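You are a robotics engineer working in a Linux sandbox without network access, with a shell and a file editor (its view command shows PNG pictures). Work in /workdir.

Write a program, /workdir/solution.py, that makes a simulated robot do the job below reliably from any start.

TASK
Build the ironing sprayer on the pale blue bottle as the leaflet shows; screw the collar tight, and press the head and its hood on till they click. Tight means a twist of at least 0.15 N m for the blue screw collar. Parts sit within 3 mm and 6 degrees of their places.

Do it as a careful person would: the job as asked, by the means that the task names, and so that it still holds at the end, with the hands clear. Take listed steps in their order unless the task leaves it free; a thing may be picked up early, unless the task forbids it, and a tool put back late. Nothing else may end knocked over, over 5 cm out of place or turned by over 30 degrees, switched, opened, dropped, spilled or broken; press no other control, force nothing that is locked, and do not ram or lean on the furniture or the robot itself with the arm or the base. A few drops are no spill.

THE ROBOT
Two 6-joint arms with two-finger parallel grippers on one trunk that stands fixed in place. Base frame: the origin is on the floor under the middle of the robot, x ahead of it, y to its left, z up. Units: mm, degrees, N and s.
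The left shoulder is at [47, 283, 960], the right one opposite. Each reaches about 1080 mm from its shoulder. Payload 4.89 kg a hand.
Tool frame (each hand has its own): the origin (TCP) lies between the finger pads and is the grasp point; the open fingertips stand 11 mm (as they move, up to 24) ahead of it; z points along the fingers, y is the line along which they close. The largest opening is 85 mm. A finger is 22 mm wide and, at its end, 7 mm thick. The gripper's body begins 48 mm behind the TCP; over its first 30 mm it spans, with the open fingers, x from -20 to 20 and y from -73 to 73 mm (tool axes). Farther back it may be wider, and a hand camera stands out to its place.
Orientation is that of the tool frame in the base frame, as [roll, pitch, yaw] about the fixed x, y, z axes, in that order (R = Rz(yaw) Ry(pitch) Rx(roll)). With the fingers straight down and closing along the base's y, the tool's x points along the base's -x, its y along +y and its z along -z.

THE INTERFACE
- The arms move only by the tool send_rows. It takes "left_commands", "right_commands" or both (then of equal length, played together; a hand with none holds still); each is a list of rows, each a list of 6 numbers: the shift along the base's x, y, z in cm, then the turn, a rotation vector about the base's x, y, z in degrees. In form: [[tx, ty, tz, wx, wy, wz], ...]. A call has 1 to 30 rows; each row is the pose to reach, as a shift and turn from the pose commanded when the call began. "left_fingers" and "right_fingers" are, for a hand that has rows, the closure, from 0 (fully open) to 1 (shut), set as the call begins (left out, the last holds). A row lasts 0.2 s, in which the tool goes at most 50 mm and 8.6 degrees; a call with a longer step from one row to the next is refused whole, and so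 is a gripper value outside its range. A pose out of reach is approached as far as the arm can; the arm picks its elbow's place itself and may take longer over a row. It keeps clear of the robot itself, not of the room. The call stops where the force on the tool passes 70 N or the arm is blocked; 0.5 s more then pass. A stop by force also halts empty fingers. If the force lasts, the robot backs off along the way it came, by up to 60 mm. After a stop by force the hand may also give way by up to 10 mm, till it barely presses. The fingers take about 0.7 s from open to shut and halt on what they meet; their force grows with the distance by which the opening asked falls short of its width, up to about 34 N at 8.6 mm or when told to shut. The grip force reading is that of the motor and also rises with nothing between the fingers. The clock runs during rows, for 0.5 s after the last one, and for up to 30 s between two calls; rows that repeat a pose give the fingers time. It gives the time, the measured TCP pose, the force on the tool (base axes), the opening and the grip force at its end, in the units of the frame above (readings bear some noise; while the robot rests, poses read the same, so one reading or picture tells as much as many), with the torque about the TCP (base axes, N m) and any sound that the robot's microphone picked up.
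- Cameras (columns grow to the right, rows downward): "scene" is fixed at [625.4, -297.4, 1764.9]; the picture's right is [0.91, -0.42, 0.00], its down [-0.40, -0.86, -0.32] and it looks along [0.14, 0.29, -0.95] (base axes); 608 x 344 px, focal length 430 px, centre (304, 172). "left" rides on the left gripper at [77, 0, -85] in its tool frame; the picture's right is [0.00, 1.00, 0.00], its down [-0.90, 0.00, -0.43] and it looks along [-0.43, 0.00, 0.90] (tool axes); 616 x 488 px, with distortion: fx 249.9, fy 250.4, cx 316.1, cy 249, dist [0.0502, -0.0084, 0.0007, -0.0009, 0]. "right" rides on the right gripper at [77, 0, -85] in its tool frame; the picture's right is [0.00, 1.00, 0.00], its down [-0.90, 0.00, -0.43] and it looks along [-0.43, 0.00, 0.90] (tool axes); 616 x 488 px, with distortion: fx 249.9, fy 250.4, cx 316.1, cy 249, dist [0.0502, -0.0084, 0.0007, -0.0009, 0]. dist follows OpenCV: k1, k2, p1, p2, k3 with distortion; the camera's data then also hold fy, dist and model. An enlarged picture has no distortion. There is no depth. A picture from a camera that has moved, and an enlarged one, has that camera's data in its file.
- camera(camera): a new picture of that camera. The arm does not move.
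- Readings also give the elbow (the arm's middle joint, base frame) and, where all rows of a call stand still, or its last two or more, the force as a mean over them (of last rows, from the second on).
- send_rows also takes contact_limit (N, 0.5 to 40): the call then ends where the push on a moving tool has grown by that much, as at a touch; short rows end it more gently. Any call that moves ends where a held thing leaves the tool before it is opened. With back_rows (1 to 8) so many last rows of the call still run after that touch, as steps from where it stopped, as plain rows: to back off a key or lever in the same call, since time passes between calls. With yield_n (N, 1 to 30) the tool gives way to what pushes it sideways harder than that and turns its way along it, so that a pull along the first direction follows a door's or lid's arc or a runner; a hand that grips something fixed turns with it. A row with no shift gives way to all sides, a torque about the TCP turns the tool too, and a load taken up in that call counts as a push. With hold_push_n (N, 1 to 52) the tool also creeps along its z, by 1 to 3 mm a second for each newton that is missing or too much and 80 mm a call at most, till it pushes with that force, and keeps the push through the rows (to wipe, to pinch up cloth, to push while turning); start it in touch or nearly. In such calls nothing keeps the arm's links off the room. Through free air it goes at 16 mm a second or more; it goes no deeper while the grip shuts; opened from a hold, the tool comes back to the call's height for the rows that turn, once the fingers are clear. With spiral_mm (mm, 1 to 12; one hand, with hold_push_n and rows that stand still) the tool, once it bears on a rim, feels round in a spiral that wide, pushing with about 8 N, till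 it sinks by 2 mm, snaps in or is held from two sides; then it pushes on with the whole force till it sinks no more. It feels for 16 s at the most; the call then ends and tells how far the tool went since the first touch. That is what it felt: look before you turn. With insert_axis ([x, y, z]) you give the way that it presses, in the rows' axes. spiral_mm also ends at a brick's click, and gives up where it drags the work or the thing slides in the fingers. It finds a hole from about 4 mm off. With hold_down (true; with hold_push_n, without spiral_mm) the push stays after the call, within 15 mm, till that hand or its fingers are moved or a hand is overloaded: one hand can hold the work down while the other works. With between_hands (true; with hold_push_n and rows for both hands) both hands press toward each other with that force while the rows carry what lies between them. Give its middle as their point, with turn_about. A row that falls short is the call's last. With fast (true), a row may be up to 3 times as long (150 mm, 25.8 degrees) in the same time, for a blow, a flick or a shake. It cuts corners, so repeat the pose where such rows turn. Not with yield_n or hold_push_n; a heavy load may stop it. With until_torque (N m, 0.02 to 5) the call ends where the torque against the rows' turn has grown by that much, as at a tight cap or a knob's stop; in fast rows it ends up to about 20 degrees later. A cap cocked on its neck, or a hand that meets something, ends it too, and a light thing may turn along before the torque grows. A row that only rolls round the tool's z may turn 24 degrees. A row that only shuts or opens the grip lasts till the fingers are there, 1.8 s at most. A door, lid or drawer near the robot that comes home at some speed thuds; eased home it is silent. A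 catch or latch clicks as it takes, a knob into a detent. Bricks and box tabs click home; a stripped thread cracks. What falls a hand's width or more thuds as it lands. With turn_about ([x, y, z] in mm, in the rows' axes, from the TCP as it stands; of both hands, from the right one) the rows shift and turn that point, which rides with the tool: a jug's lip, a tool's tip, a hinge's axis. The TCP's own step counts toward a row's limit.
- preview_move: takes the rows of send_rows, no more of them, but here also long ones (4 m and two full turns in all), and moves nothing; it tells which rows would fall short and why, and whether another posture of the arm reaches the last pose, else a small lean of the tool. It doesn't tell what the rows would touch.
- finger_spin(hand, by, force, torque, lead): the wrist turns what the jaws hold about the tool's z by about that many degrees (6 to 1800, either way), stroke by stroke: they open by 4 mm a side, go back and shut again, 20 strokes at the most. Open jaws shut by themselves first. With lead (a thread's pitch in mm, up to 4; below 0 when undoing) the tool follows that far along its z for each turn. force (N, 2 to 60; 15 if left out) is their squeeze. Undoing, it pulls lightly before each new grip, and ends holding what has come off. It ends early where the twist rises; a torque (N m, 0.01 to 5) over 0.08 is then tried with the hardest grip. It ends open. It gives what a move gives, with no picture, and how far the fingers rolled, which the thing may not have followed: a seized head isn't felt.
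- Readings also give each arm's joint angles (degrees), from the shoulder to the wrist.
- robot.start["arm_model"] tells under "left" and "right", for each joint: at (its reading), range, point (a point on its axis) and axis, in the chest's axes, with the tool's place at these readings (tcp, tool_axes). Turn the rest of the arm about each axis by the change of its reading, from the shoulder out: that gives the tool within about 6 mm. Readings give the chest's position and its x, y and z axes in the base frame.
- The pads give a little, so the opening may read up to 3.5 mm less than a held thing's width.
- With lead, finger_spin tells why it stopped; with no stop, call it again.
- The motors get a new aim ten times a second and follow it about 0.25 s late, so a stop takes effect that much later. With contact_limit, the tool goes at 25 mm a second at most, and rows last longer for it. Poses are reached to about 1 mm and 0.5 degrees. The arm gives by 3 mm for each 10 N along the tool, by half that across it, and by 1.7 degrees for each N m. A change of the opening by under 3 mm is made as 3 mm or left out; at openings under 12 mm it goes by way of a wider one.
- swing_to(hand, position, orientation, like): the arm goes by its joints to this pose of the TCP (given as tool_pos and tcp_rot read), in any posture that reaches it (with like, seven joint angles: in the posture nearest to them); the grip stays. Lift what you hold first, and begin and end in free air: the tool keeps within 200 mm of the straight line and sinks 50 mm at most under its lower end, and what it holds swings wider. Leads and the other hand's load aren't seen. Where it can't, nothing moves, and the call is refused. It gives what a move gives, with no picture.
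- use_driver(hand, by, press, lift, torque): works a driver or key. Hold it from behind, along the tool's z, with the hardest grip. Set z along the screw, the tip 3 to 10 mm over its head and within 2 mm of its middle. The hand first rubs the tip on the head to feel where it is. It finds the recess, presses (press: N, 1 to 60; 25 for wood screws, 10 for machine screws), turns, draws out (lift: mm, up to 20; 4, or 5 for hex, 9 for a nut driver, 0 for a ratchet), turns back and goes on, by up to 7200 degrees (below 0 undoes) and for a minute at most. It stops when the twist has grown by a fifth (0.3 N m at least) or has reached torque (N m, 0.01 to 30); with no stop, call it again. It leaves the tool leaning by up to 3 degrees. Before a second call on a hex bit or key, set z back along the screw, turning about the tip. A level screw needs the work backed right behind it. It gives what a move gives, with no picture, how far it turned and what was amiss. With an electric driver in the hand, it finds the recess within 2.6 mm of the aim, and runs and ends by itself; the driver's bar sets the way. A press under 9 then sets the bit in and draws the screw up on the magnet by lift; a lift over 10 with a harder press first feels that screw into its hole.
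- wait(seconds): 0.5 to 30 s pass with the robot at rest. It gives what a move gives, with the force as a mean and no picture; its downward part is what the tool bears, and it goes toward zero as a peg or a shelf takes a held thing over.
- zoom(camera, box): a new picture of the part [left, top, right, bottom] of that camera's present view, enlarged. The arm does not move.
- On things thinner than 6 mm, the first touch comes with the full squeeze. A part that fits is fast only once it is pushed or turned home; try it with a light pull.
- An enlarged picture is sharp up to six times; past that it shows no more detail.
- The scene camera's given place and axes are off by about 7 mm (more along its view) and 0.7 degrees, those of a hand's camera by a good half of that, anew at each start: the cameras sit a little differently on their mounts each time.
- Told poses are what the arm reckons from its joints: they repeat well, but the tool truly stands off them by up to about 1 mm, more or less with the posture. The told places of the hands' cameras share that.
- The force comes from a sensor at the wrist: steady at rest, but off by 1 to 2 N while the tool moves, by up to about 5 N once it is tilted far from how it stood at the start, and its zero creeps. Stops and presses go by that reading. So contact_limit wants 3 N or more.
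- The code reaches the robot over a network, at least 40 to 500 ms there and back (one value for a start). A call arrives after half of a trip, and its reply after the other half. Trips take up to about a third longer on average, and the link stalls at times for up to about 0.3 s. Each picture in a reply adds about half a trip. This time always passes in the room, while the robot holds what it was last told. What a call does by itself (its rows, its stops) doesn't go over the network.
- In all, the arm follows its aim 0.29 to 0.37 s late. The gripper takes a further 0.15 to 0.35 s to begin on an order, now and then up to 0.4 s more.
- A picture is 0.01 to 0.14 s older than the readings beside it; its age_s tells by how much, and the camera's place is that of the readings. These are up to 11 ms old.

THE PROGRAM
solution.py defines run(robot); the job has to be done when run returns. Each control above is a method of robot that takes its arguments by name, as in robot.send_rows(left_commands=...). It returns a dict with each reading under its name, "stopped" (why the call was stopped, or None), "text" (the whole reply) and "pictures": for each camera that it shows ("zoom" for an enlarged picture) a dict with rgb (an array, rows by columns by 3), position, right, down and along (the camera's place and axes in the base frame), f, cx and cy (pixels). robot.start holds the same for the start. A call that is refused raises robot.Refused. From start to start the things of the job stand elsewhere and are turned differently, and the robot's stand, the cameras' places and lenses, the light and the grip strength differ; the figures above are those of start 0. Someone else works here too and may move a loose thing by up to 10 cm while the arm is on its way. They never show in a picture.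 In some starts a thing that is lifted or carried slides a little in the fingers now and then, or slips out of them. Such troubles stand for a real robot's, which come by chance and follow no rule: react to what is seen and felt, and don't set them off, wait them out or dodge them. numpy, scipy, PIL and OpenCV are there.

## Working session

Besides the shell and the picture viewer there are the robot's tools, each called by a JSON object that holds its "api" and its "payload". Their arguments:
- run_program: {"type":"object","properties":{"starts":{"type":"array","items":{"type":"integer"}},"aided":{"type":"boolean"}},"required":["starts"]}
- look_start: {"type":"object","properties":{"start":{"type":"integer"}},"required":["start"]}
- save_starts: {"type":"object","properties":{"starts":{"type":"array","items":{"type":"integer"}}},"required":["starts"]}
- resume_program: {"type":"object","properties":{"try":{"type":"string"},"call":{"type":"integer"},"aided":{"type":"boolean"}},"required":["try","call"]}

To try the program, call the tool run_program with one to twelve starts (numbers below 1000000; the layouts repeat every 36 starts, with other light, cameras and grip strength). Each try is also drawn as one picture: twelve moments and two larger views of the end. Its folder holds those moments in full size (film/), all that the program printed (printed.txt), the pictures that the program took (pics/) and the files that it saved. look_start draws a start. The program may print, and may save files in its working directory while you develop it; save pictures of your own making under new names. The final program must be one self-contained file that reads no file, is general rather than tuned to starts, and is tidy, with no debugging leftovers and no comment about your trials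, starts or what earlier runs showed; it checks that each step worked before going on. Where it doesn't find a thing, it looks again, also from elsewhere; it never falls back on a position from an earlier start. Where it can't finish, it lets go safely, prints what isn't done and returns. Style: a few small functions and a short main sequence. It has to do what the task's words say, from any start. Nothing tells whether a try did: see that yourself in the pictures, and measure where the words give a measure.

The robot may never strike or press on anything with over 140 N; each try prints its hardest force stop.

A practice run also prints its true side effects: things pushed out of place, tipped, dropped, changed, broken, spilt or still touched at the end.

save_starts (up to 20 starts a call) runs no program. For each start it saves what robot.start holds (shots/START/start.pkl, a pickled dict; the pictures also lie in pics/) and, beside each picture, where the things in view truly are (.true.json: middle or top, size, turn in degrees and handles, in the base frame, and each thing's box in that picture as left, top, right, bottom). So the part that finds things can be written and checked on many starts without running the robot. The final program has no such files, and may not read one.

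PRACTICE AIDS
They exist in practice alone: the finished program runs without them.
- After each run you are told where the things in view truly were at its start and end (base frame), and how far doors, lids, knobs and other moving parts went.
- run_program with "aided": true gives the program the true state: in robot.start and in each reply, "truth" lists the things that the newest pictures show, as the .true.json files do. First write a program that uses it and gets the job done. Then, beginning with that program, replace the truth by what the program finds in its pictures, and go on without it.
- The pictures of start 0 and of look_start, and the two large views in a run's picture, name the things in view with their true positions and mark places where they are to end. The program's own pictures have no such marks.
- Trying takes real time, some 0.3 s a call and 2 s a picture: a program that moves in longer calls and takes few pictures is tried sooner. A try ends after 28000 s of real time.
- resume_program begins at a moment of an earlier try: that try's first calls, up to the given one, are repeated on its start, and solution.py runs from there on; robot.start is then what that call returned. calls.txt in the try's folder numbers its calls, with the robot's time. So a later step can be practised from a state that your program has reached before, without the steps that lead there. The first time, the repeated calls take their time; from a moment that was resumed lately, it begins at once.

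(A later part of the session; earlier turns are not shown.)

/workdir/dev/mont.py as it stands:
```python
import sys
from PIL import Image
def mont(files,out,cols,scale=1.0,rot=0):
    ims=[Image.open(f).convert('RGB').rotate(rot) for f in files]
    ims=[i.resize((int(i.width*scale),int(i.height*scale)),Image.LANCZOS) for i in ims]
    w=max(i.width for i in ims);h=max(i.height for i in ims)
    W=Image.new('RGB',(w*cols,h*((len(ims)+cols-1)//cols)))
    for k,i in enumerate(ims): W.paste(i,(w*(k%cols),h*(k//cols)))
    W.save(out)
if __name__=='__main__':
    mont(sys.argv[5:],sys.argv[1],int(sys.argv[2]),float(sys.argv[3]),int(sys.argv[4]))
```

```bash
cd /workdir/runs/012_start5; python3 ../../dev/mont.py ../../pics/m1.png 6 0.5 0 {seal,barrel,tube,ball,spring,piston}_down.jpg {seal,barrel,tube,ball,spring,piston}_top.jpg fit{003,007,011,015,019,023}*  fit{004,008,012,016,020,024}*; tail -3 calls.txt; awk '{print $1,$2,$4}' calls.txt | sed -n 29,62p | tr '\n' ';'
```

```text
196 287.7 s send_rows
197 287.8 s zoom
198 290.5 s send_rows
29 51.7 send_rows;30 53.8 send_rows;31 56.3 send_rows;32 61.5 send_rows;33 65.9 send_rows;34 66.0 zoom;35 67.8 send_rows;36 69.0 send_rows;37 70.4 send_rows;38 71.5 send_rows;39 72.7 send_rows;40 73.8 send_rows;41 75.4 send_rows;42 77.1 send_rows;43 82.3 send_rows;44 86.6 send_rows;45 89.2 send_rows;46 89.4 zoom;47 89.8 zoom;48 91.1 send_rows;49 92.3 send_rows;50 93.5 send_rows;51 94.6 send_rows;52 95.8 send_rows;53 96.0 zoom;54 97.6 send_rows;55 97.7 zoom;56 99.2 send_rows;57 99.3 zoom;58 101.0 send_rows;59 101.2 zoom;60 103.8 send_rows;61 105.8 send_rows;62 108.8 send_rows;
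```

View /workdir/pics/m1.png

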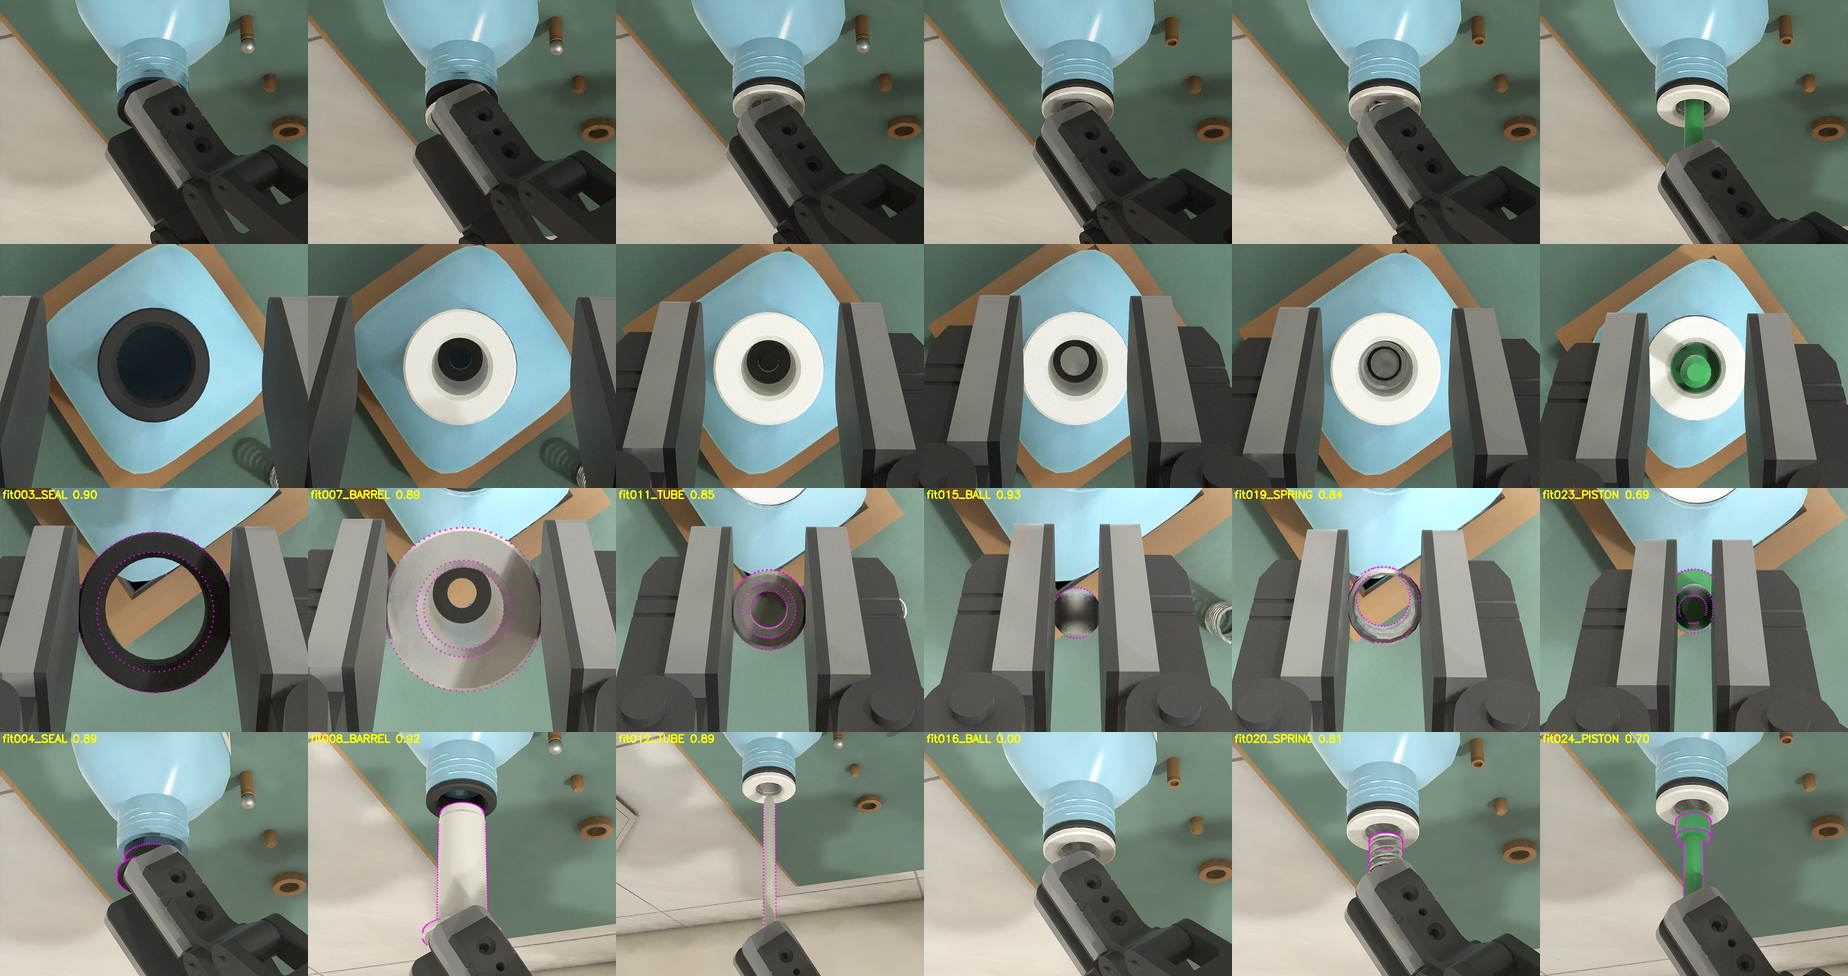

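```bash
cd /workdir && cat dev/core.py
```

```text
"""Build the ironing sprayer. Lengths are in mm, angles in degrees, poses are 4 x 4 matrices."""
import cv2
import numpy as np
from scipy.ndimage import map_coordinates
from scipy.optimize import least_squares
from scipy.spatial.transform import Rotation


class Trouble(Exception):
    """A step did not come out as it should."""


# ---------------------------------------------------------------- poses

def pose(position=(0, 0, 0), rotation=None):
    result = np.eye(4)
    result[:3, 3] = position
    if rotation is not None:
        result[:3, :3] = rotation
    return result


def turn(vector):
    return Rotation.from_rotvec(vector, degrees=True).as_matrix()


def turn_vector(rotation):
    return Rotation.from_matrix(rotation).as_rotvec(degrees=True)


def spin(yaw):
    return turn([0, 0, yaw])


def attitude(yaw, lean=0.0):
    """Fingers down; a positive lean swings the camera up over the fingertips."""
    return spin(yaw) @ turn([0, lean, 0]) @ np.diag([-1.0, 1.0, -1.0])


def apply(frame, points):
    return np.asarray(points, float) @ frame[:3, :3].T + frame[:3, 3]


def shifted(frame, shift):
    return pose(frame[:3, 3] + shift, frame[:3, :3])


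def raised(frame, height):
    return shifted(frame, [0, 0, height])


def nudged(frame, change):
    """The frame shifted by change[:3] and turned about its origin by change[3:]."""
    return pose(frame[:3, 3] + change[:3], turn(change[3:]) @ frame[:3, :3])


def wrap(angle):
    return (angle + 180) % 360 - 180


def heading(vector):
    return np.degrees(np.arctan2(vector[1], vector[0]))


def tilt(frame):
    return np.degrees(np.arccos(np.clip(frame[2, 2], -1, 1)))


inv = np.linalg.inv
norm = np.linalg.norm


# ---------------------------------------------------------------- shapes

def line(start, end, spacing=0.8):
    start, end = np.array(start, float), np.array(end, float)
    count = int(np.clip(norm(end - start) / spacing, 2, 40))
    points = start + np.outer((np.arange(count) + 0.5) / count, end - start)
    return np.c_[points, np.tile((end - start) / norm(end - start), (count, 1))]


def ring(radius, height):
    a = np.linspace(0, 2 * np.pi, int(30 + 4 * radius), endpoint=False)
    return np.c_[radius * np.cos(a), radius * np.sin(a), height + 0 * a, -np.sin(a), np.cos(a), 0 * a]


class Lathe:
    """A round body: rows of (height, inner radius, outer radius), and its edges worth fitting."""

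    def __init__(self, rows, rings, walls=()):
        self.rows, self.walls = np.array(rows, float), walls
        self.rings = [ring(*each) for each in rings]

    def edges(self, eye):
        sides = []
        for radius, low, high in self.walls:
            if norm(eye[:2]) > max(3 * radius, 0.3 * abs(eye[2])):
                for sign in (1, -1):
                    x, y, _ = spin(heading(eye) + sign * np.degrees(np.arccos(radius / norm(eye[:2]))))[:, 0] * radius
                    sides.append(line([x, y, low], [x, y, high]))
        return np.vstack(self.rings + sides)

    def holds(self, points):
        radius, z = norm(points[..., :2], axis=-1), points[..., 2]
        heights, inner, outer = self.rows.T
        return ((z > heights[0]) & (z < heights[-1] - 0.1)
                & (radius > np.interp(z, heights, inner) + 0.1) & (radius < np.interp(z, heights, outer) - 0.1))


class Ball:
    def __init__(self, radius):
        self.radius = radius

    def edges(self, eye):
        facing = Rotation.align_vectors([eye - [0, 0, self.radius]], [[0, 0, 1]])[0].as_matrix()
        outline = ring(self.radius, 0)
        return np.c_[outline[:, :3] @ facing.T + [0, 0, self.radius], outline[:, 3:] @ facing.T]

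    def holds(self, points):
        return norm(points - [0, 0, self.radius], axis=-1) < self.radius - 0.2


class Loft:
    """An angular body along x: rows of (x, bottom, top, half width); `ribs` are the rows that show as edges."""

    def __init__(self, rows, ribs=(0, -1)):
        self.rows = np.array(rows, float)
        corners = np.array([[[x, half, low], [x, half, high], [x, -half, high], [x, -half, low]]
                            for x, low, high, half in self.rows])
        pairs = [(corners[k, i], corners[k, i - 1]) for k in ribs for i in range(4)]
        pairs += [(a, b) for here, there in zip(corners, corners[1:]) for a, b in zip(here, there)]
        self.lines = np.vstack([line(a, b) for a, b in pairs if norm(a - b) > 2.5])

    def edges(self, eye):
        return self.lines

    def holds(self, points):
        x, y, z = np.moveaxis(points, -1, 0)
        low, high, half = (np.interp(x, self.rows[:, 0], column) for column in self.rows.T[1:])
        return ((x > self.rows[0, 0] + 0.1) & (x < self.rows[-1, 0] - 0.1)
                & (z > low + 0.1) & (z < high - 0.1) & (abs(y) < half - 0.1))


class Group:
    """Shapes fixed to each other, each with its pose in the group."""

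    def __init__(self, *members):
        self.members = [member if isinstance(member, tuple) else (member, pose()) for member in members]

    def edges(self, eye):
        found = [(shape.edges(apply(inv(place), eye)), place) for shape, place in self.members]
        return np.vstack([np.c_[apply(place, e[:, :3]), e[:, 3:] @ place[:3, :3].T] for e, place in found])

    def holds(self, points):
        return np.any([shape.holds(apply(inv(place), points)) for shape, place in self.members], axis=0)


def block(x0, x1, half, z0, z1):
    return Loft([(x0, z0, z1, half), (x1, z0, z1, half)])


NECK = Lathe([(-22, 11.5, 13.85), (0, 11.5, 13.85)], [(11.5, 0), (13.85, 0)])
SEAL = Lathe([(0, 9.3, 11.2), (6, 9.3, 11.2), (6.1, 9.3, 13.9), (8, 9.3, 13.9), (8.5, 9.8, 13.9), (9, 10.3, 13.4)],
             [(13.9, 8.5), (13.9, 6.3), (10.3, 9), (11.2, 0)], [(11.2, 0, 6)])
BARREL = Lathe([(0, 3.4, 8.5), (3, 7, 9), (49, 7, 9), (49.1, 7, 13.9), (50.8, 7, 13.9), (51.5, 7.7, 13.9), (52, 8.2, 13.4)],
               [(13.9, 51.5), (13.9, 49.4), (8.2, 52), (7, 50.8), (8.5, 0)], [(9, 4, 48)])
TUBE = Lathe([(0, -1, 2.9), (72.4, -1, 2.9), (73.2, -1, 6.55), (78, 3, 6.55), (79.4, 4, 6.55), (80, 4.5, 6)],
             [(6.55, 79.4), (6.55, 73.3), (4.5, 80), (3.05, 78)], [(2.9, 3, 72), (6.55, 73.5, 79)])
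BALL = Ball(4.3)
SPRING = Lathe([(0, 5.3, 6.3), (24, 5.3, 6.3)], [(6.3, 23.3), (5.3, 0.7), (6.3, 0.5)], [(6.3, 0, 24)])
PISTON = Lathe([(0, -1, 5.5), (2, -1, 6.7), (9, -1, 6.7), (9.1, -1, 3.6), (43, -1, 3.6), (46, -1, 2.3)],
               [(6.7, 8.8), (6.7, 2), (2.3, 46), (3.6, 43)], [(3.6, 9, 43), (6.7, 2, 9)])
BUSH = Lathe([(0, 3.9, 6.6), (5, 3.9, 6.6), (5.1, 3.9, 13.9), (7.5, 3.9, 13.9), (8, 4.1, 13.4)],
             [(13.9, 7.5), (13.9, 5.2), (4, 7.9)], [(6.6, 1, 5)])
COLLAR = Lathe([(0, 15, 17.9), (18.5, 15, 17.9), (18.6, 4.9, 17.5), (21, 4.9, 17.5), (21.5, 4.9, 17)],
               [(17.5, 21), (4.9, 21.5), (17.8, 0)], [(17.9, 0, 18)])
NOSE = Loft([(15.5, 14.5, 21.5, 3.5), (38.7, 14.5, 21.5, 3.5), (40.5, 15.6, 20.4, 2.4)], ribs=[-1])
HEAD = Group(block(-20.3, 15.3, 8.8, 10.2, 26.3), NOSE, Lathe([(0, -1, 8.6), (10, -1, 8.6)], [(8.6, 0)], [(8.6, 0, 9)]))
BLADE = Loft([(8, -4.8, 5, 7), (17.5, -3.4, 3.6, 7), (28.5, -1, 4.6, 6.8), (38.5, 3.2, 8.2, 6.6), (46.3, 9.7, 13.4, 6.4)], ribs=[-1])
TRIGGER = Group(block(-5, 5, 8, -8, 8), (BLADE, pose(rotation=turn([0, 90, 0]))))
NOZZLE = Loft([(0, -8, 8, 8), (16.5, -8, 8, 8), (18.8, -8, 8, 7.9)])
HOOD = Loft([(-19.5, 6, 16, 10), (-16, 0, 20.8, 12), (0, 0, 22.5, 12.5), (19.5, 0, 20.3, 12)])


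# ---------------------------------------------------------------- seeing

CAMERA = pose([76.7, 0, -84.8], np.array([[0, 1, 0], [-0.9039, 0, -0.4278], [-0.4278, 0, 0.9039]]).T)


def fingertip(width):
    """How far the fingertips stand ahead of the TCP at this opening."""
    return np.sqrt(57.5 ** 2 - (width / 2 - 5.5) ** 2) - 33


def finger_shape(width):
    """The fingers and their links, as far as they hide things from a camera (tool frame)."""
    tip = fingertip(width)
    boxes = [(11.3, -0.3, 7.5, tip - 38, tip + 0.3), (8, 7, 14, tip - 38, tip - 3), (20, -3, 30, tip - 90, tip - 33)]
    return Group(*[(block(-x, x, (far - near) / 2, low, high), pose([0, side * (width + near + far) / 2, 0]))
                   for x, near, far, low, high in boxes for side in (1, -1)])


class View:
    """An enlarged (so undistorted) picture with the pose of its camera."""

    def __init__(self, picture, tool, camera, screens):
        self.rgb, self.tool, self.camera, self.screens = picture["rgb"], tool, camera, screens
        self.focal, self.centre = picture["f"], np.array([picture["cx"], picture["cy"]]) - 0.5
        self.image = cv2.GaussianBlur(np.log(self.rgb + np.float32(20)), (0, 0), 1.3)
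        self.slope = np.stack(np.gradient(self.image, axis=(1, 0)), axis=-1)
        self.grain = max(float(np.median(norm(self.slope[::4, ::4, :, 0], axis=-1))), 0.002)

    @property
    def eye(self):
        return self.camera[:3, 3]

    def project(self, points):
        seen = apply(inv(self.camera), points)
        return self.centre + self.focal * seen[..., :2] / seen[..., 2:]

    def point(self, pixel, height):
        """Where the ray through a pixel meets the level plane at this height."""
        pixel = (np.asarray(pixel, float) - self.centre) / self.focal
        ray = np.concatenate([pixel, np.ones_like(pixel[..., :1])], axis=-1) @ self.camera[:3, :3].T
        return self.eye + ray * (height - self.eye[2]) / ray[..., 2:]

    def scale(self, point):
        return self.focal / apply(inv(self.camera), point)[2]

    def outline(self, shape, place, screens=()):
        """The shape's unhidden edge points (its own frame), their pixels and their normals in the picture."""
        edges = shape.edges(apply(inv(place), self.eye))
        points = apply(place, edges[:, :3])
        toward = (self.eye - points) / norm(self.eye - points, axis=1, keepdims=True)
        rays = points[:, None] + toward[:, None] * np.geomspace(0.5, 90, 45)[:, None]
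        keep = np.ones(len(points), bool)
        for body, where in [(shape, place), *self.screens, *screens]:
            keep &= ~body.holds(apply(inv(where), rays)).any(axis=1)
        pixels = self.project(points)
        along = self.project(points + 0.01 * edges[:, 3:] @ place[:3, :3].T) - pixels
        keep &= norm(along, axis=1) > 0.002 * self.scale(place[:3, 3])
        normals = along[:, ::-1] * [1, -1] / (norm(along, axis=1, keepdims=True) + 1e-12)
        return edges[keep, :3], pixels[keep], normals[keep]

    def best_shift(self, pixels, normals, reach):
        """The shift of an outline, within reach (pixels), that lays it best on the picture's edges."""
        best, size = np.zeros(2), np.array(self.rgb.shape[1::-1])
        pick = slice(None, None, max(1, len(pixels) // 150))
        pixels, normals = pixels[pick], normals[pick]
        for span, step in ((reach, 2.0), (2, 1.0)):
            steps = np.arange(-span, span + 0.1, step)
            shifts = best + np.stack(np.meshgrid(steps, steps), axis=-1).reshape(-1, 2)
            spots = np.clip(np.rint(pixels + shifts[:, None]).astype(int), 0, size - 1)
            across = norm(np.einsum("spck,pk->spc", self.slope[spots[..., 1], spots[..., 0]], normals), axis=-1)
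            scores = (across / (across + 8 * self.grain)).mean(axis=1)
            best = shifts[scores.argmax()]
        return best, scores.max()

    def nearest_edges(self, pixels, normals, span):
        """For each outline point: the offset of the clearest edge near it, and how much to trust that edge."""
        steps = np.arange(-np.ceil(span) - 1, np.ceil(span) + 1.1, 0.5)
        spots = pixels[:, None] + steps[:, None] * normals[:, None]
        colours = np.stack([map_coordinates(self.image[..., c], [spots[..., 1], spots[..., 0]], order=1, mode="nearest")
                            for c in range(3)], axis=-1)
        slope, steps = norm(colours[:, 2:] - colours[:, :-2], axis=-1), steps[1:-1]
        before, peak, after = slope[:, :-2], slope[:, 1:-1], slope[:, 2:]
        merit = (peak >= before) * (peak >= after) * peak * np.exp(-0.5 * (steps[1:-1] / span) ** 2)
        at = np.arange(len(pixels)), merit.argmax(axis=1)
        fine = 0.25 * (before - after)[at] / ((before - 2 * peak + after)[at] - 1e-9)
        trust = np.clip((peak[at] / self.grain - 2) / 4, 0, 1) * (merit[at] > 0)
        return steps[1:-1][at[1]] + np.clip(fine, -0.5, 0.5), trust


def matches(shape, place, view, span, screens=()):
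    """Edge points of the shape with the picture's edges that they belong to; span is in mm."""
    points, pixels, normals = view.outline(shape, place, screens)
    offsets, trust = view.nearest_edges(pixels, normals, max(2.0, span * view.scale(place[:3, 3])))
    return points, pixels + offsets[:, None] * normals, normals, trust


def misfit(place, view, match):
    points, found, normals, trust = match
    return ((view.project(apply(place, points)) - found) * normals).sum(axis=1) * trust


def fit(shape, views, place, give, reach=0.0, screens=()):
    """Fit a shape to pictures. give: the doubt in x, y, z and the three turns. Returns the pose and a 0-1 score."""
    give = np.array(give, float)
    free = give > 0
    if reach:
        view, middle = views[0], apply(place, shape.edges(apply(inv(place), views[0].eye))[:, :3].mean(axis=0))
        _, pixels, normals = view.outline(shape, place, screens)
        if len(pixels) < 12:
            return place, 0.0
        shift, _ = view.best_shift(pixels, normals, reach * view.scale(middle))
        moves = np.array([view.project(middle + axis * doubt * 0.01) - view.project(middle) for axis, doubt in zip(np.eye(3), give)]).T
        place = shifted(place, give[:3] * 0.01 * (np.linalg.pinv(moves) @ shift))
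    change = np.zeros(6)

    def moved(values):
        change[free] = values * give[free]
        return nudged(place, change)

    values = np.zeros(free.sum())
    for span in (0.9, 0.5, 0.3, 0.2):
        now = moved(values)
        found = [matches(shape, now, view, span, screens) for view in views]

        def residuals(v):
            errors = np.concatenate([misfit(moved(v), view, match) for view, match in zip(views, found)])
            return np.r_[errors / (1 + (errors / (5 * span)) ** 2) ** 0.4, 2 * v]

        values = least_squares(residuals, values, method="lm", max_nfev=60).x
    place = moved(values)
    good = [match[3] * (abs(misfit(place, view, match)) < max(1.2, 0.2 * view.scale(place[:3, 3])))
            for view, match in zip(views, found)]
    return place, min(float(each.sum() / max(len(each), 20)) for each in good)


# ---------------------------------------------------------------- the arms

STRETCH = 803


class Hand:
    """One arm with its gripper and camera."""

    def __init__(self, robot, side):
        self.robot, self.side = robot, side
        self.sign = 1 if side == "left" else -1
        self.base = np.array(robot.start["chest position"]) + [60, 420 * self.sign, 0]
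        self.mount = CAMERA
        self.other = None
        self.elbow_room = 500
        self.read(robot.start)
        self.aim = self.tool

    def read(self, reply):
        rotation = Rotation.from_euler("xyz", reply[self.side + "_tcp_rot"], degrees=True).as_matrix()
        self.tool = pose(reply[self.side + "_tool_pos"], rotation)
        self.force = np.array(reply[self.side + "_force"])
        self.torque = np.array(reply[self.side + "_torque"])
        self.width = reply[self.side + "_grip_width"]
        self.reply = reply
        return reply

    def posture(self, tool):
        """The arm's heading, the way from its shoulder to its wrist, and the last joint's angle for a tool pose."""
        wrist = apply(tool, [0, 0, -242]) - self.base
        bearing = heading(wrist) + self.sign * np.degrees(np.arcsin(min(1, 134 / norm(wrist[:2]))))
        across = spin(bearing)[:, 1]
        link = np.cross(tool[:3, 2], across)
        link /= norm(link)
        wrist = wrist - 100 * link
        last = np.degrees(np.arctan2(np.cross(tool[:3, 0], -link) @ tool[:3, 2], -link @ tool[:3, 0]))
        return bearing, wrist - across * (wrist @ across), last

    def reaches(self, tool):
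        _, wrist, last = self.posture(tool)
        return norm(wrist) < STRETCH and abs(last) < 169 and self.sign * (self.base + wrist)[1] < self.elbow_room

    def within_reach(self, tool):
        """The pose, drawn toward the shoulder if it lies too far out."""
        wrist = self.posture(tool)[1]
        return shifted(tool, -wrist * [1, 1, 0] * max(0, norm(wrist) - STRETCH - 4) * norm(wrist) / norm(wrist[:2]) ** 2)

    def yaw(self, tool):
        """The tool's yaw, counted on from the arm's heading so that it follows the last joint."""
        bearing = self.posture(tool)[0]
        return bearing + wrap(heading(tool[:3, 1]) - 90 - bearing)

    def between(self, start, end, step):
        """Poses from start to end; the turn about the vertical goes the way the last joint allows."""
        yaws = self.yaw(start), self.yaw(end)
        leans = [spin(-yaw) @ tool[:3, :3] for yaw, tool in zip(yaws, (start, end))]
        swing, shift = turn_vector(leans[1] @ leans[0].T), end[:3, 3] - start[:3, 3]
        count = int(max(norm(shift) / step, np.hypot(yaws[1] - yaws[0], norm(swing)) / 7.5)) + 1
        poses = [pose(start[:3, 3] + shift * k, spin(yaws[0] + (yaws[1] - yaws[0]) * k) @ turn(swing * k) @ leans[0])
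                 for k in np.arange(1, count) / count]
        return [self.within_reach(each) for each in poses] + [end]

    def play(self, poses, **options):
        """Run through the poses; returns why the robot stopped early, or None."""
        for first in range(0, len(poses), 22):
            batch = poses[first:first + 22]
            rows = [[*(p[:3, 3] - self.aim[:3, 3]) / 10, *turn_vector(p[:3, :3] @ self.aim[:3, :3].T)] for p in batch]
            reply = self.read(self.robot.send_rows(**{self.side + "_commands": np.round(rows, 4).tolist()}, **options))
            self.aim = self.tool if reply["stopped"] else batch[-1]
            if reply["stopped"]:
                return reply["stopped"]
        return None

    def move(self, *goals, step=40.0, **options):
        poses = [self.aim]
        for goal in goals:
            poses += self.between(poses[-1], goal, step)
        return self.play(poses[1:] + poses[-1:], **options)

    def settle(self, goal, within=0.3):
        """Go to a pose close by and correct what the joints leave over."""
        self.move(goal, step=15)
        for _ in range(3):
            error = goal[:3, 3] - self.tool[:3, 3]
            if norm(error) < within:
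                break
            self.play([shifted(self.aim, error * (0.7 if norm(error) < 1 else 1))] * 2)

    def open_to(self, width):
        self.play([self.aim] * 2, **{self.side + "_fingers": float(np.clip(1 - width / 85.5, 0, 1))})

    def look(self, point, size):
        """A picture that shows at least `size` mm around the point."""
        seen = apply(inv(self.tool @ self.mount), point)
        u, v = np.array([316, 249]) + 250 * seen[:2] / seen[2]
        half = np.clip(250 * size / seen[2], 41, 244) * np.array([616 / 488, 1])
        u, v = np.clip([u, v], half, [616, 488] - half)
        box = np.round([u - half[0], v - half[1], u + half[0], v + half[1]]).tolist()
        picture = self.robot.zoom(camera=self.side, box=box)["pictures"]["zoom"]
        axes = np.array([picture["right"], picture["down"], picture["along"]]).T
        tool = pose(self.tool[:3, 3], Rotation.from_matrix(axes @ CAMERA[:3, :3].T).as_matrix())
        screens = [(finger_shape(hand.width), hand.tool) for hand in (self, self.other)]
        return View(picture, tool, tool @ self.mount, screens)

    def vantage(self, point, yaw, lean, distance, above=0.0):
        """The tool pose from which the camera sees the point `above` degrees off its axis, away from the fingers."""
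        rotation = attitude(yaw, lean)
        ray = apply(self.mount, distance * turn([above, 0, 0])[:, 2])
        return pose(np.asarray(point) - rotation @ ray, rotation)


def calibrate(hand, rim):
    """Find how the hand's camera sits on its mount from several views of the bottle's rim. Returns the rim's pose."""
    views, found = [], []
    toward = heading(rim[:3, 3] - hand.base)
    for yaw, lean, distance, above in ((-60, -30, 190, 5), (0, -45, 170, 10), (45, -30, 280, 5), (120, 30, 260, 15),
                                       (155, 35, 170, -10), (155, 42, 280, -10)):
        hand.move(hand.vantage(rim[:3, 3], toward + hand.sign * yaw, lean, distance, above))
        view = hand.look(rim[:3, 3], 28)
        seen, score = fit(NECK, [view], rim, [5, 5, 5, 0, 0, 0], reach=12)
        if score > 0.4:
            views.append(view)
            found.append(matches(NECK, seen, view, 0.2))
    if len(views) < 5:
        raise Trouble("the bottle's neck is not seen clearly")

    def residuals(values):
        errors = []
        for view, match in zip(views, found):
            view.camera = view.tool @ CAMERA @ nudged(pose(), values[:6])
            errors.append(misfit(shifted(rim, values[6:]), view, match))
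        return np.r_[np.concatenate(errors), values[:3] / 4, values[3:6] / 0.4]

    values = least_squares(residuals, np.zeros(9), loss="soft_l1", f_scale=0.7).x
    hand.mount = CAMERA @ nudged(pose(), values[:6])
    return shifted(rim, values[6:])


# ---------------------------------------------------------------- room for the gripper

def gripper_points(width):
    """Points all over the gripper, its camera and its wrist (tool frame)."""
    tip, half = fingertip(width), width / 2
    boxes = [(-11, 11, half, half + 7.5, tip - 38, tip), (-8, 8, half + 7, half + 14, tip - 38, tip - 5),
             (-19, 19, half, half + 30, tip - 50, tip - 34), (-20, 20, 0, half / 2 + 48, -50, tip - 50),
             (-20, 20, 0, half / 4 + 62, -95, -50), (-38, 38, 0, 38, -200, -95), (-50, 50, 0, 50, -290, -200),
             (38, 98, 0, 15, -125, -81), (-60, -28, 0, 24, -125, -78)]
    points = []
    for box in boxes:
        spacing = 5 if box[4] > -40 else 10
        axes = [np.linspace(low, high, int((high - low) / spacing) + 2) for low, high in zip(box[::2], box[1::2])]
        points.append(np.stack(np.meshgrid(*axes), axis=-1).reshape(-1, 3))
    points = np.vstack(points)
    return np.vstack([points, points * [1, -1, 1]])


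def clearance(points, obstacles):
    """The least distance from the points to upright obstacles: rows of (x, y, half side, corner radius, top)."""
    obstacles = np.array(obstacles, float)
    points = points[points[:, 2] < obstacles[:, 4].max() + 25]
    if not len(points):
        return 25.0
    outside = np.maximum(abs(points[:, None, :2] - obstacles[:, :2]) - obstacles[:, 2:3], 0)
    sideways, above = norm(outside, axis=-1) - obstacles[:, 3], points[:, 2:] - obstacles[:, 4]
    return float(np.where((sideways > 0) & (above > 0), np.hypot(sideways, above), np.maximum(sideways, above)).min())
```

```bash
cd /workdir && cat dev/debug.py && cat dev/exp.py && cat dev/mont.py && cat lay.py dev/lay.py 2>/dev/null; ls; ls runs runs/012_start5 | head -60
```

```text
# ======== DEV ========
import pickle, os, time, inspect
from PIL import Image
np.set_printoptions(precision=2, suppress=True, linewidth=170)
_fit=fit; _n=[0]; CALLS=[0]
def shape_name(s): return next((k for k,v in globals().items() if v is s and k.isupper()),'grp')
def overlay(shape,view,place,screens=()):
    im=np.ascontiguousarray((255*(view.rgb/255.)**.8).astype('u1'))
    _,px,_=view.outline(shape,place,screens)
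    for p in px: cv2.circle(im,(int(round(p[0]*8)),int(round(p[1]*8))),8,(255,0,255),-1,cv2.LINE_AA,3)
    return im
def fit(shape,views,place,give,reach=0.0,screens=()):
    out,score=_fit(shape,views,place,give,reach,screens)
    _n[0]+=1; name=f'fit{_n[0]:03d}_{shape_name(shape)}'
    if SAVE:
        for k,v in enumerate(views):
            im=overlay(shape,v,out,screens); cv2.putText(im,f'{name} {score:.2f}',(5,20),0,.7,(255,255,0),2)
            Image.fromarray(im).save(f'{name}_{k}.jpg',quality=90)
    print(f'  {name} by {inspect.stack()[1].function}: {out[:3,3]} d={out[:3,3]-place[:3,3]} up={np.degrees(out[:2,2])} yaw={heading(out[:3,0]):.1f} score {score:.2f}')
    return out,score
SAVE=True
class Spy:
    def __init__(s,robot): s._r=robot; s.start=robot.start; s.Refused=robot.Refused
    def __getattr__(s,k):
        f=getattr(s._r,k)
        def g(**kw):
            CALLS[0]+=1; r=f(**kw)
            extra=[l for l in r['text'].split('\n') if not l.startswith(('t:','left_','right_','chest','left joints','right joints')) and k not in('zoom','camera')]
            if extra: print(f'  [{CALLS[0]} {k} t={r.get("t")}]',' | '.join(extra)[:400])
            return r
        return g
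def snap(hand,point,size,name):
    v=hand.look(point,size); Image.fromarray(v.rgb).save(name+'.jpg',quality=90); return v
FIXTURES=[(0,0,39,0,28),(0,0,17,12,85),(0,0,0,29,102),(0,0,0,19,150),(-120,110,0,11,14),(-120,175,0,15,23),(-120,240,0,8.5,40),(-15,120,0,4,15),(-15,185,0,4,11),(-15,250,0,11,6),(-120,-110,0,6,13),(-120,-269,0,8,24),(-10,-137.5,9,0,76),(-10,-205,9,0,14)]
# shape, foot, radius, height, grip width, low, ahead, sink
P={'seal':(SEAL,8,14,9,27.8,2.5,1.8),'barrel':(BARREL,0,14,52,27.8,45.5,1.8),'tube':(TUBE,0,7,80,13.1,69,2.6),'ball':(BALL,15.7,5,8.6,8.6,0,1.5),
   'spring':(SPRING,0,7,24,12.6,13,3),'piston':(PISTON,0,7,46,7.2,31,4),'bush':(BUSH,8,14,8,27.8,1.5,1.8),
   'collar':(COLLAR,0,18,21.5),'head':(HEAD,14,32,27),'hood':(HOOD,0,23,23),'trigger':(TRIGGER,17,10,55),'nozzle':(NOZZLE,14,12,16)}
def grip_pose(at,yaw,width,low,ahead,lean=35):
    R=attitude(yaw,lean)
    return pose(at+[0,0,low]+ahead*spin(yaw)[:,0]-R@[-11,0,fingertip(width)],R)
def home(h): return pose([500,310*h.sign,1080],attitude(-50*h.sign,-20))
def travel(h,goal,z):
    h.move(raised(h.aim,max(0,z-h.aim[2,3])),raised(goal,max(0,z-goal[2,3])),goal)
def setup(robot,f='/workdir/runs/011_start5/state.pkl'):
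    global T,B,rims,L,R
    L,R=Hand(robot,'left'),Hand(robot,'right'); L.other,R.other=R,L
    T,B,rims,L.mount,R.mount=pickle.load(open(f,'rb'))
def obstacles(skip):
    o=[(B[0]+x,B[1]+y,h,r,762+t) for x,y,h,r,t in FIXTURES]
    o=[q for q in o if norm(np.array(q[:2])-T[skip][:2])>12]
    return o+[(*T[n][:2],0,P[n][2],762+P[n][1]+P[n][3]) for n in T if n in P and n!=skip]
def watch(o,rim,size=40,up=0):
    o.move(o.vantage(rim[:3,3]+[0,0,20],-70*o.sign,-35,280))
def do(name,mouth,h,sq=3):
    print('=====',name,CALLS)
    shape,foot,_,height,w,low,ahead=P[name]; o=h.other
    dz=rims[h.side][2,3]-886.5
    at=np.array([*T[name][:2],762+foot+dz]); rim=rims[h.side]
    y0=heading(rim[:3,3]-h.base)+h.sign*(165+10)
    pts=np.vstack([gripper_points(w+12),gripper_points(w)]); best=[]
    for yaw in np.arange(-180,180,5.):
        g=grip_pose(at,yaw,w,low,ahead)
        if h.reaches(g): c=clearance(apply(g,pts),obstacles(name)); best.append((min(c,10)-.01*abs(h.yaw(g)-y0),yaw,c))
    _,yaw,c=max(best); print('yaw',yaw,'clear',c,'place yaw',y0,h.posture(grip_pose(rim[:3,3],y0,w,low,ahead))[2])
    g=grip_pose(at,yaw,w,low,ahead)
    h.open_to(w+20)
    travel(h,raised(g,35+height-low),990)
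    v=h.look(at+[0,0,height],20)
    seen,s=fit(shape,[v],pose(at),[3,3,0,0,0,0],reach=5)
    g=grip_pose(seen[:3,3],yaw,w,low,ahead)
    h.open_to(w+12)
    h.move(raised(g,15)); h.settle(g); print('at grip',h.tool[:3,3]-g[:3,3],h.force)
    h.open_to(w-sq); print('width',h.width,h.reply[h.side+'_grasp_force'],h.force)
    held=inv(h.tool)@seen
    h.move(raised(h.aim,45),step=15)
    over=grip_pose(rim[:3,3]+[0,0,mouth+10],y0,w,low,ahead)
    side=shifted(over,38*spin(y0)[:,0])
    travel(h,side,max(990,over[2,3]+40)); print('width',h.width)
    watch(o,rim)
    v=h.look(rim[:3,3]+[0,0,mouth],22)
    rim2,s=fit(NECK if name=='seal' else SEAL if name=='barrel' else BARREL,[v],raised(rim,{'seal':0,'barrel':-6}.get(name,-46)),[2,2,2,0,0,0],reach=3,screens=[(shape,h.tool@held)])
    if name=='bush':
        rim2,s=fit(PISTON,[v],raised(rim,mouth-46),[2,2,2,0,0,0],reach=3,screens=[(shape,h.tool@held),(BARREL,rim2)])
    v=h.look(apply(h.tool@held,[0,0,height]),16)
    now,s=fit(shape,[v],v.tool@held,[2,2,1,0,0,0],reach=3); held=inv(v.tool)@now
    goal=pose([*rim2[:2,3],rim[2,3]+mouth+4],(over@held)[:3,:3])@inv(held)
    h.move(raised(goal,6)); h.settle(goal)
    u=o.look(apply(h.tool@held,[0,0,height/2-8]),height/2+20)
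    off=rims[o.side][:3,3]-rim[:3,3]
    u.camera=shifted(u.camera,-off)
    fit(shape,[u],h.tool@held,[1,1,2,2,2,0],reach=3)
    F0=h.force
    top={'seal':0,'barrel':3}.get(name,6)
    end=raised(goal,(top+1-low)-(mouth+4))
    st=h.move(end,step=3,contact_limit=3.5); print('down',st,h.tool[:3,3]-end[:3,3],h.force-F0)
    snap(o,rim[:3,3]+[0,0,10],30,f'{name}_down')
    h.open_to(w+10)
    snap(o,rim[:3,3]+[0,0,10],30,f'{name}_open')
    h.move(raised(h.aim,50),step=20)
    snap(h,rim[:3,3]+[0,0,5],20,f'{name}_top')
    o.move(home(o)); del T[name]
def run(robot):
    robot=Spy(robot); setup(robot)
    R.move(home(R))
    for n,m in [('seal',0),('barrel',3),('tube',6),('ball',6),('spring',6),('piston',6)]:
        do(n,m,L)
    print(CALLS)
import sys
from PIL import Image
def mont(files,out,cols,scale=1.0,rot=0):
    ims=[Image.open(f).convert('RGB').rotate(rot) for f in files]
    ims=[i.resize((int(i.width*scale),int(i.height*scale)),Image.LANCZOS) for i in ims]
    w=max(i.width for i in ims);h=max(i.height for i in ims)
    W=Image.new('RGB',(w*cols,h*((len(ims)+cols-1)//cols)))
    for k,i in enumerate(ims): W.paste(i,(w*(k%cols),h*(k//cols)))
    W.save(out)
if __name__=='__main__':
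    mont(sys.argv[5:],sys.argv[1],int(sys.argv[2]),float(sys.argv[3]),int(sys.argv[4]))
import json,pickle
import numpy as np
def truth(s):
    d={}
    for c in ['scene','left','right']:
        for t in json.load(open(f'shots/{s}/pics/000_{c}.true.json'))['things']:
            d[t['name']]=t
    return d
if __name__=='__main__':
  names=set()
  for s in range(36): names|=set(truth(s))
  print(names)
  for s in range(36):
    d=truth(s)
    b=np.array(d['yellow guide bush']['centre'])+[120,110,0] if 'yellow guide bush' in d else np.array(d['white spray head']['centre'])+[120,259,0]
    out=f'{s:2d} B={b[:2]} z={d["blue screw collar"]["foot_top_z"][0]} '
    for n in ['white pump barrel','steel return spring','green pump piston','blue screw collar','blue head hood']:
        if n in d:
            c=np.array(d[n]['centre'])-b
            out+=f'{n.split()[-1][:4]}({c[0]:4.0f},{c[1]:4.0f},{d[n]["yaw"]:4.0f}) '
        else: out+=' '*21
    for n,o in {'black neck seal':(-120,110),'long dip tube':(-120,240),'steel valve ball':(-15,120),'blue trigger':(-10,-119),'red spray nozzle':(-10,-205),'white spray head':(-120,-259),'pale blue sprayer bottle':(0,0)}.items():
        if n in d:
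            c=np.array(d[n]['centre'])-b
            if abs(c[:2]-o).max()>0.5 or d[n]['yaw']!=-90: out+=f' !{n}{c[:2]}{d[n]["yaw"]}'
    print(out)
dev
lay.py
pics
runs
shots
solution.py
start0
runs:
003_start1
004_start0
005_start0
006_start0
007_start0
008_start0
009_start0
010_start27
011_start5
012_start5

runs/012_start5:
ball_down.jpg
ball_open.jpg
ball_top.jpg
barrel_down.jpg
barrel_open.jpg
barrel_top.jpg
calls.txt
film
film.png
fit001_SEAL_0.jpg
fit002_NECK_0.jpg
fit003_SEAL_0.jpg
fit004_SEAL_0.jpg
fit005_BARREL_0.jpg
fit006_SEAL_0.jpg
fit007_BARREL_0.jpg
fit008_BARREL_0.jpg
fit009_TUBE_0.jpg
fit010_BARREL_0.jpg
fit011_TUBE_0.jpg
fit012_TUBE_0.jpg
fit013_BALL_0.jpg
fit014_BARREL_0.jpg
fit015_BALL_0.jpg
fit016_BALL_0.jpg
fit017_SPRING_0.jpg
fit018_BARREL_0.jpg
fit019_SPRING_0.jpg
fit020_SPRING_0.jpg
fit021_PISTON_0.jpg
fit022_BARREL_0.jpg
fit023_PISTON_0.jpg
fit024_PISTON_0.jpg
pics
piston_down.jpg
piston_open.jpg
piston_top.jpg
printed.txt
seal_down.jpg
seal_open.jpg
seal_top.jpg
solution.py
spring_down.jpg
spring_open.jpg
spring_top.jpg
tube_down.jpg
tube_open.jpg
```

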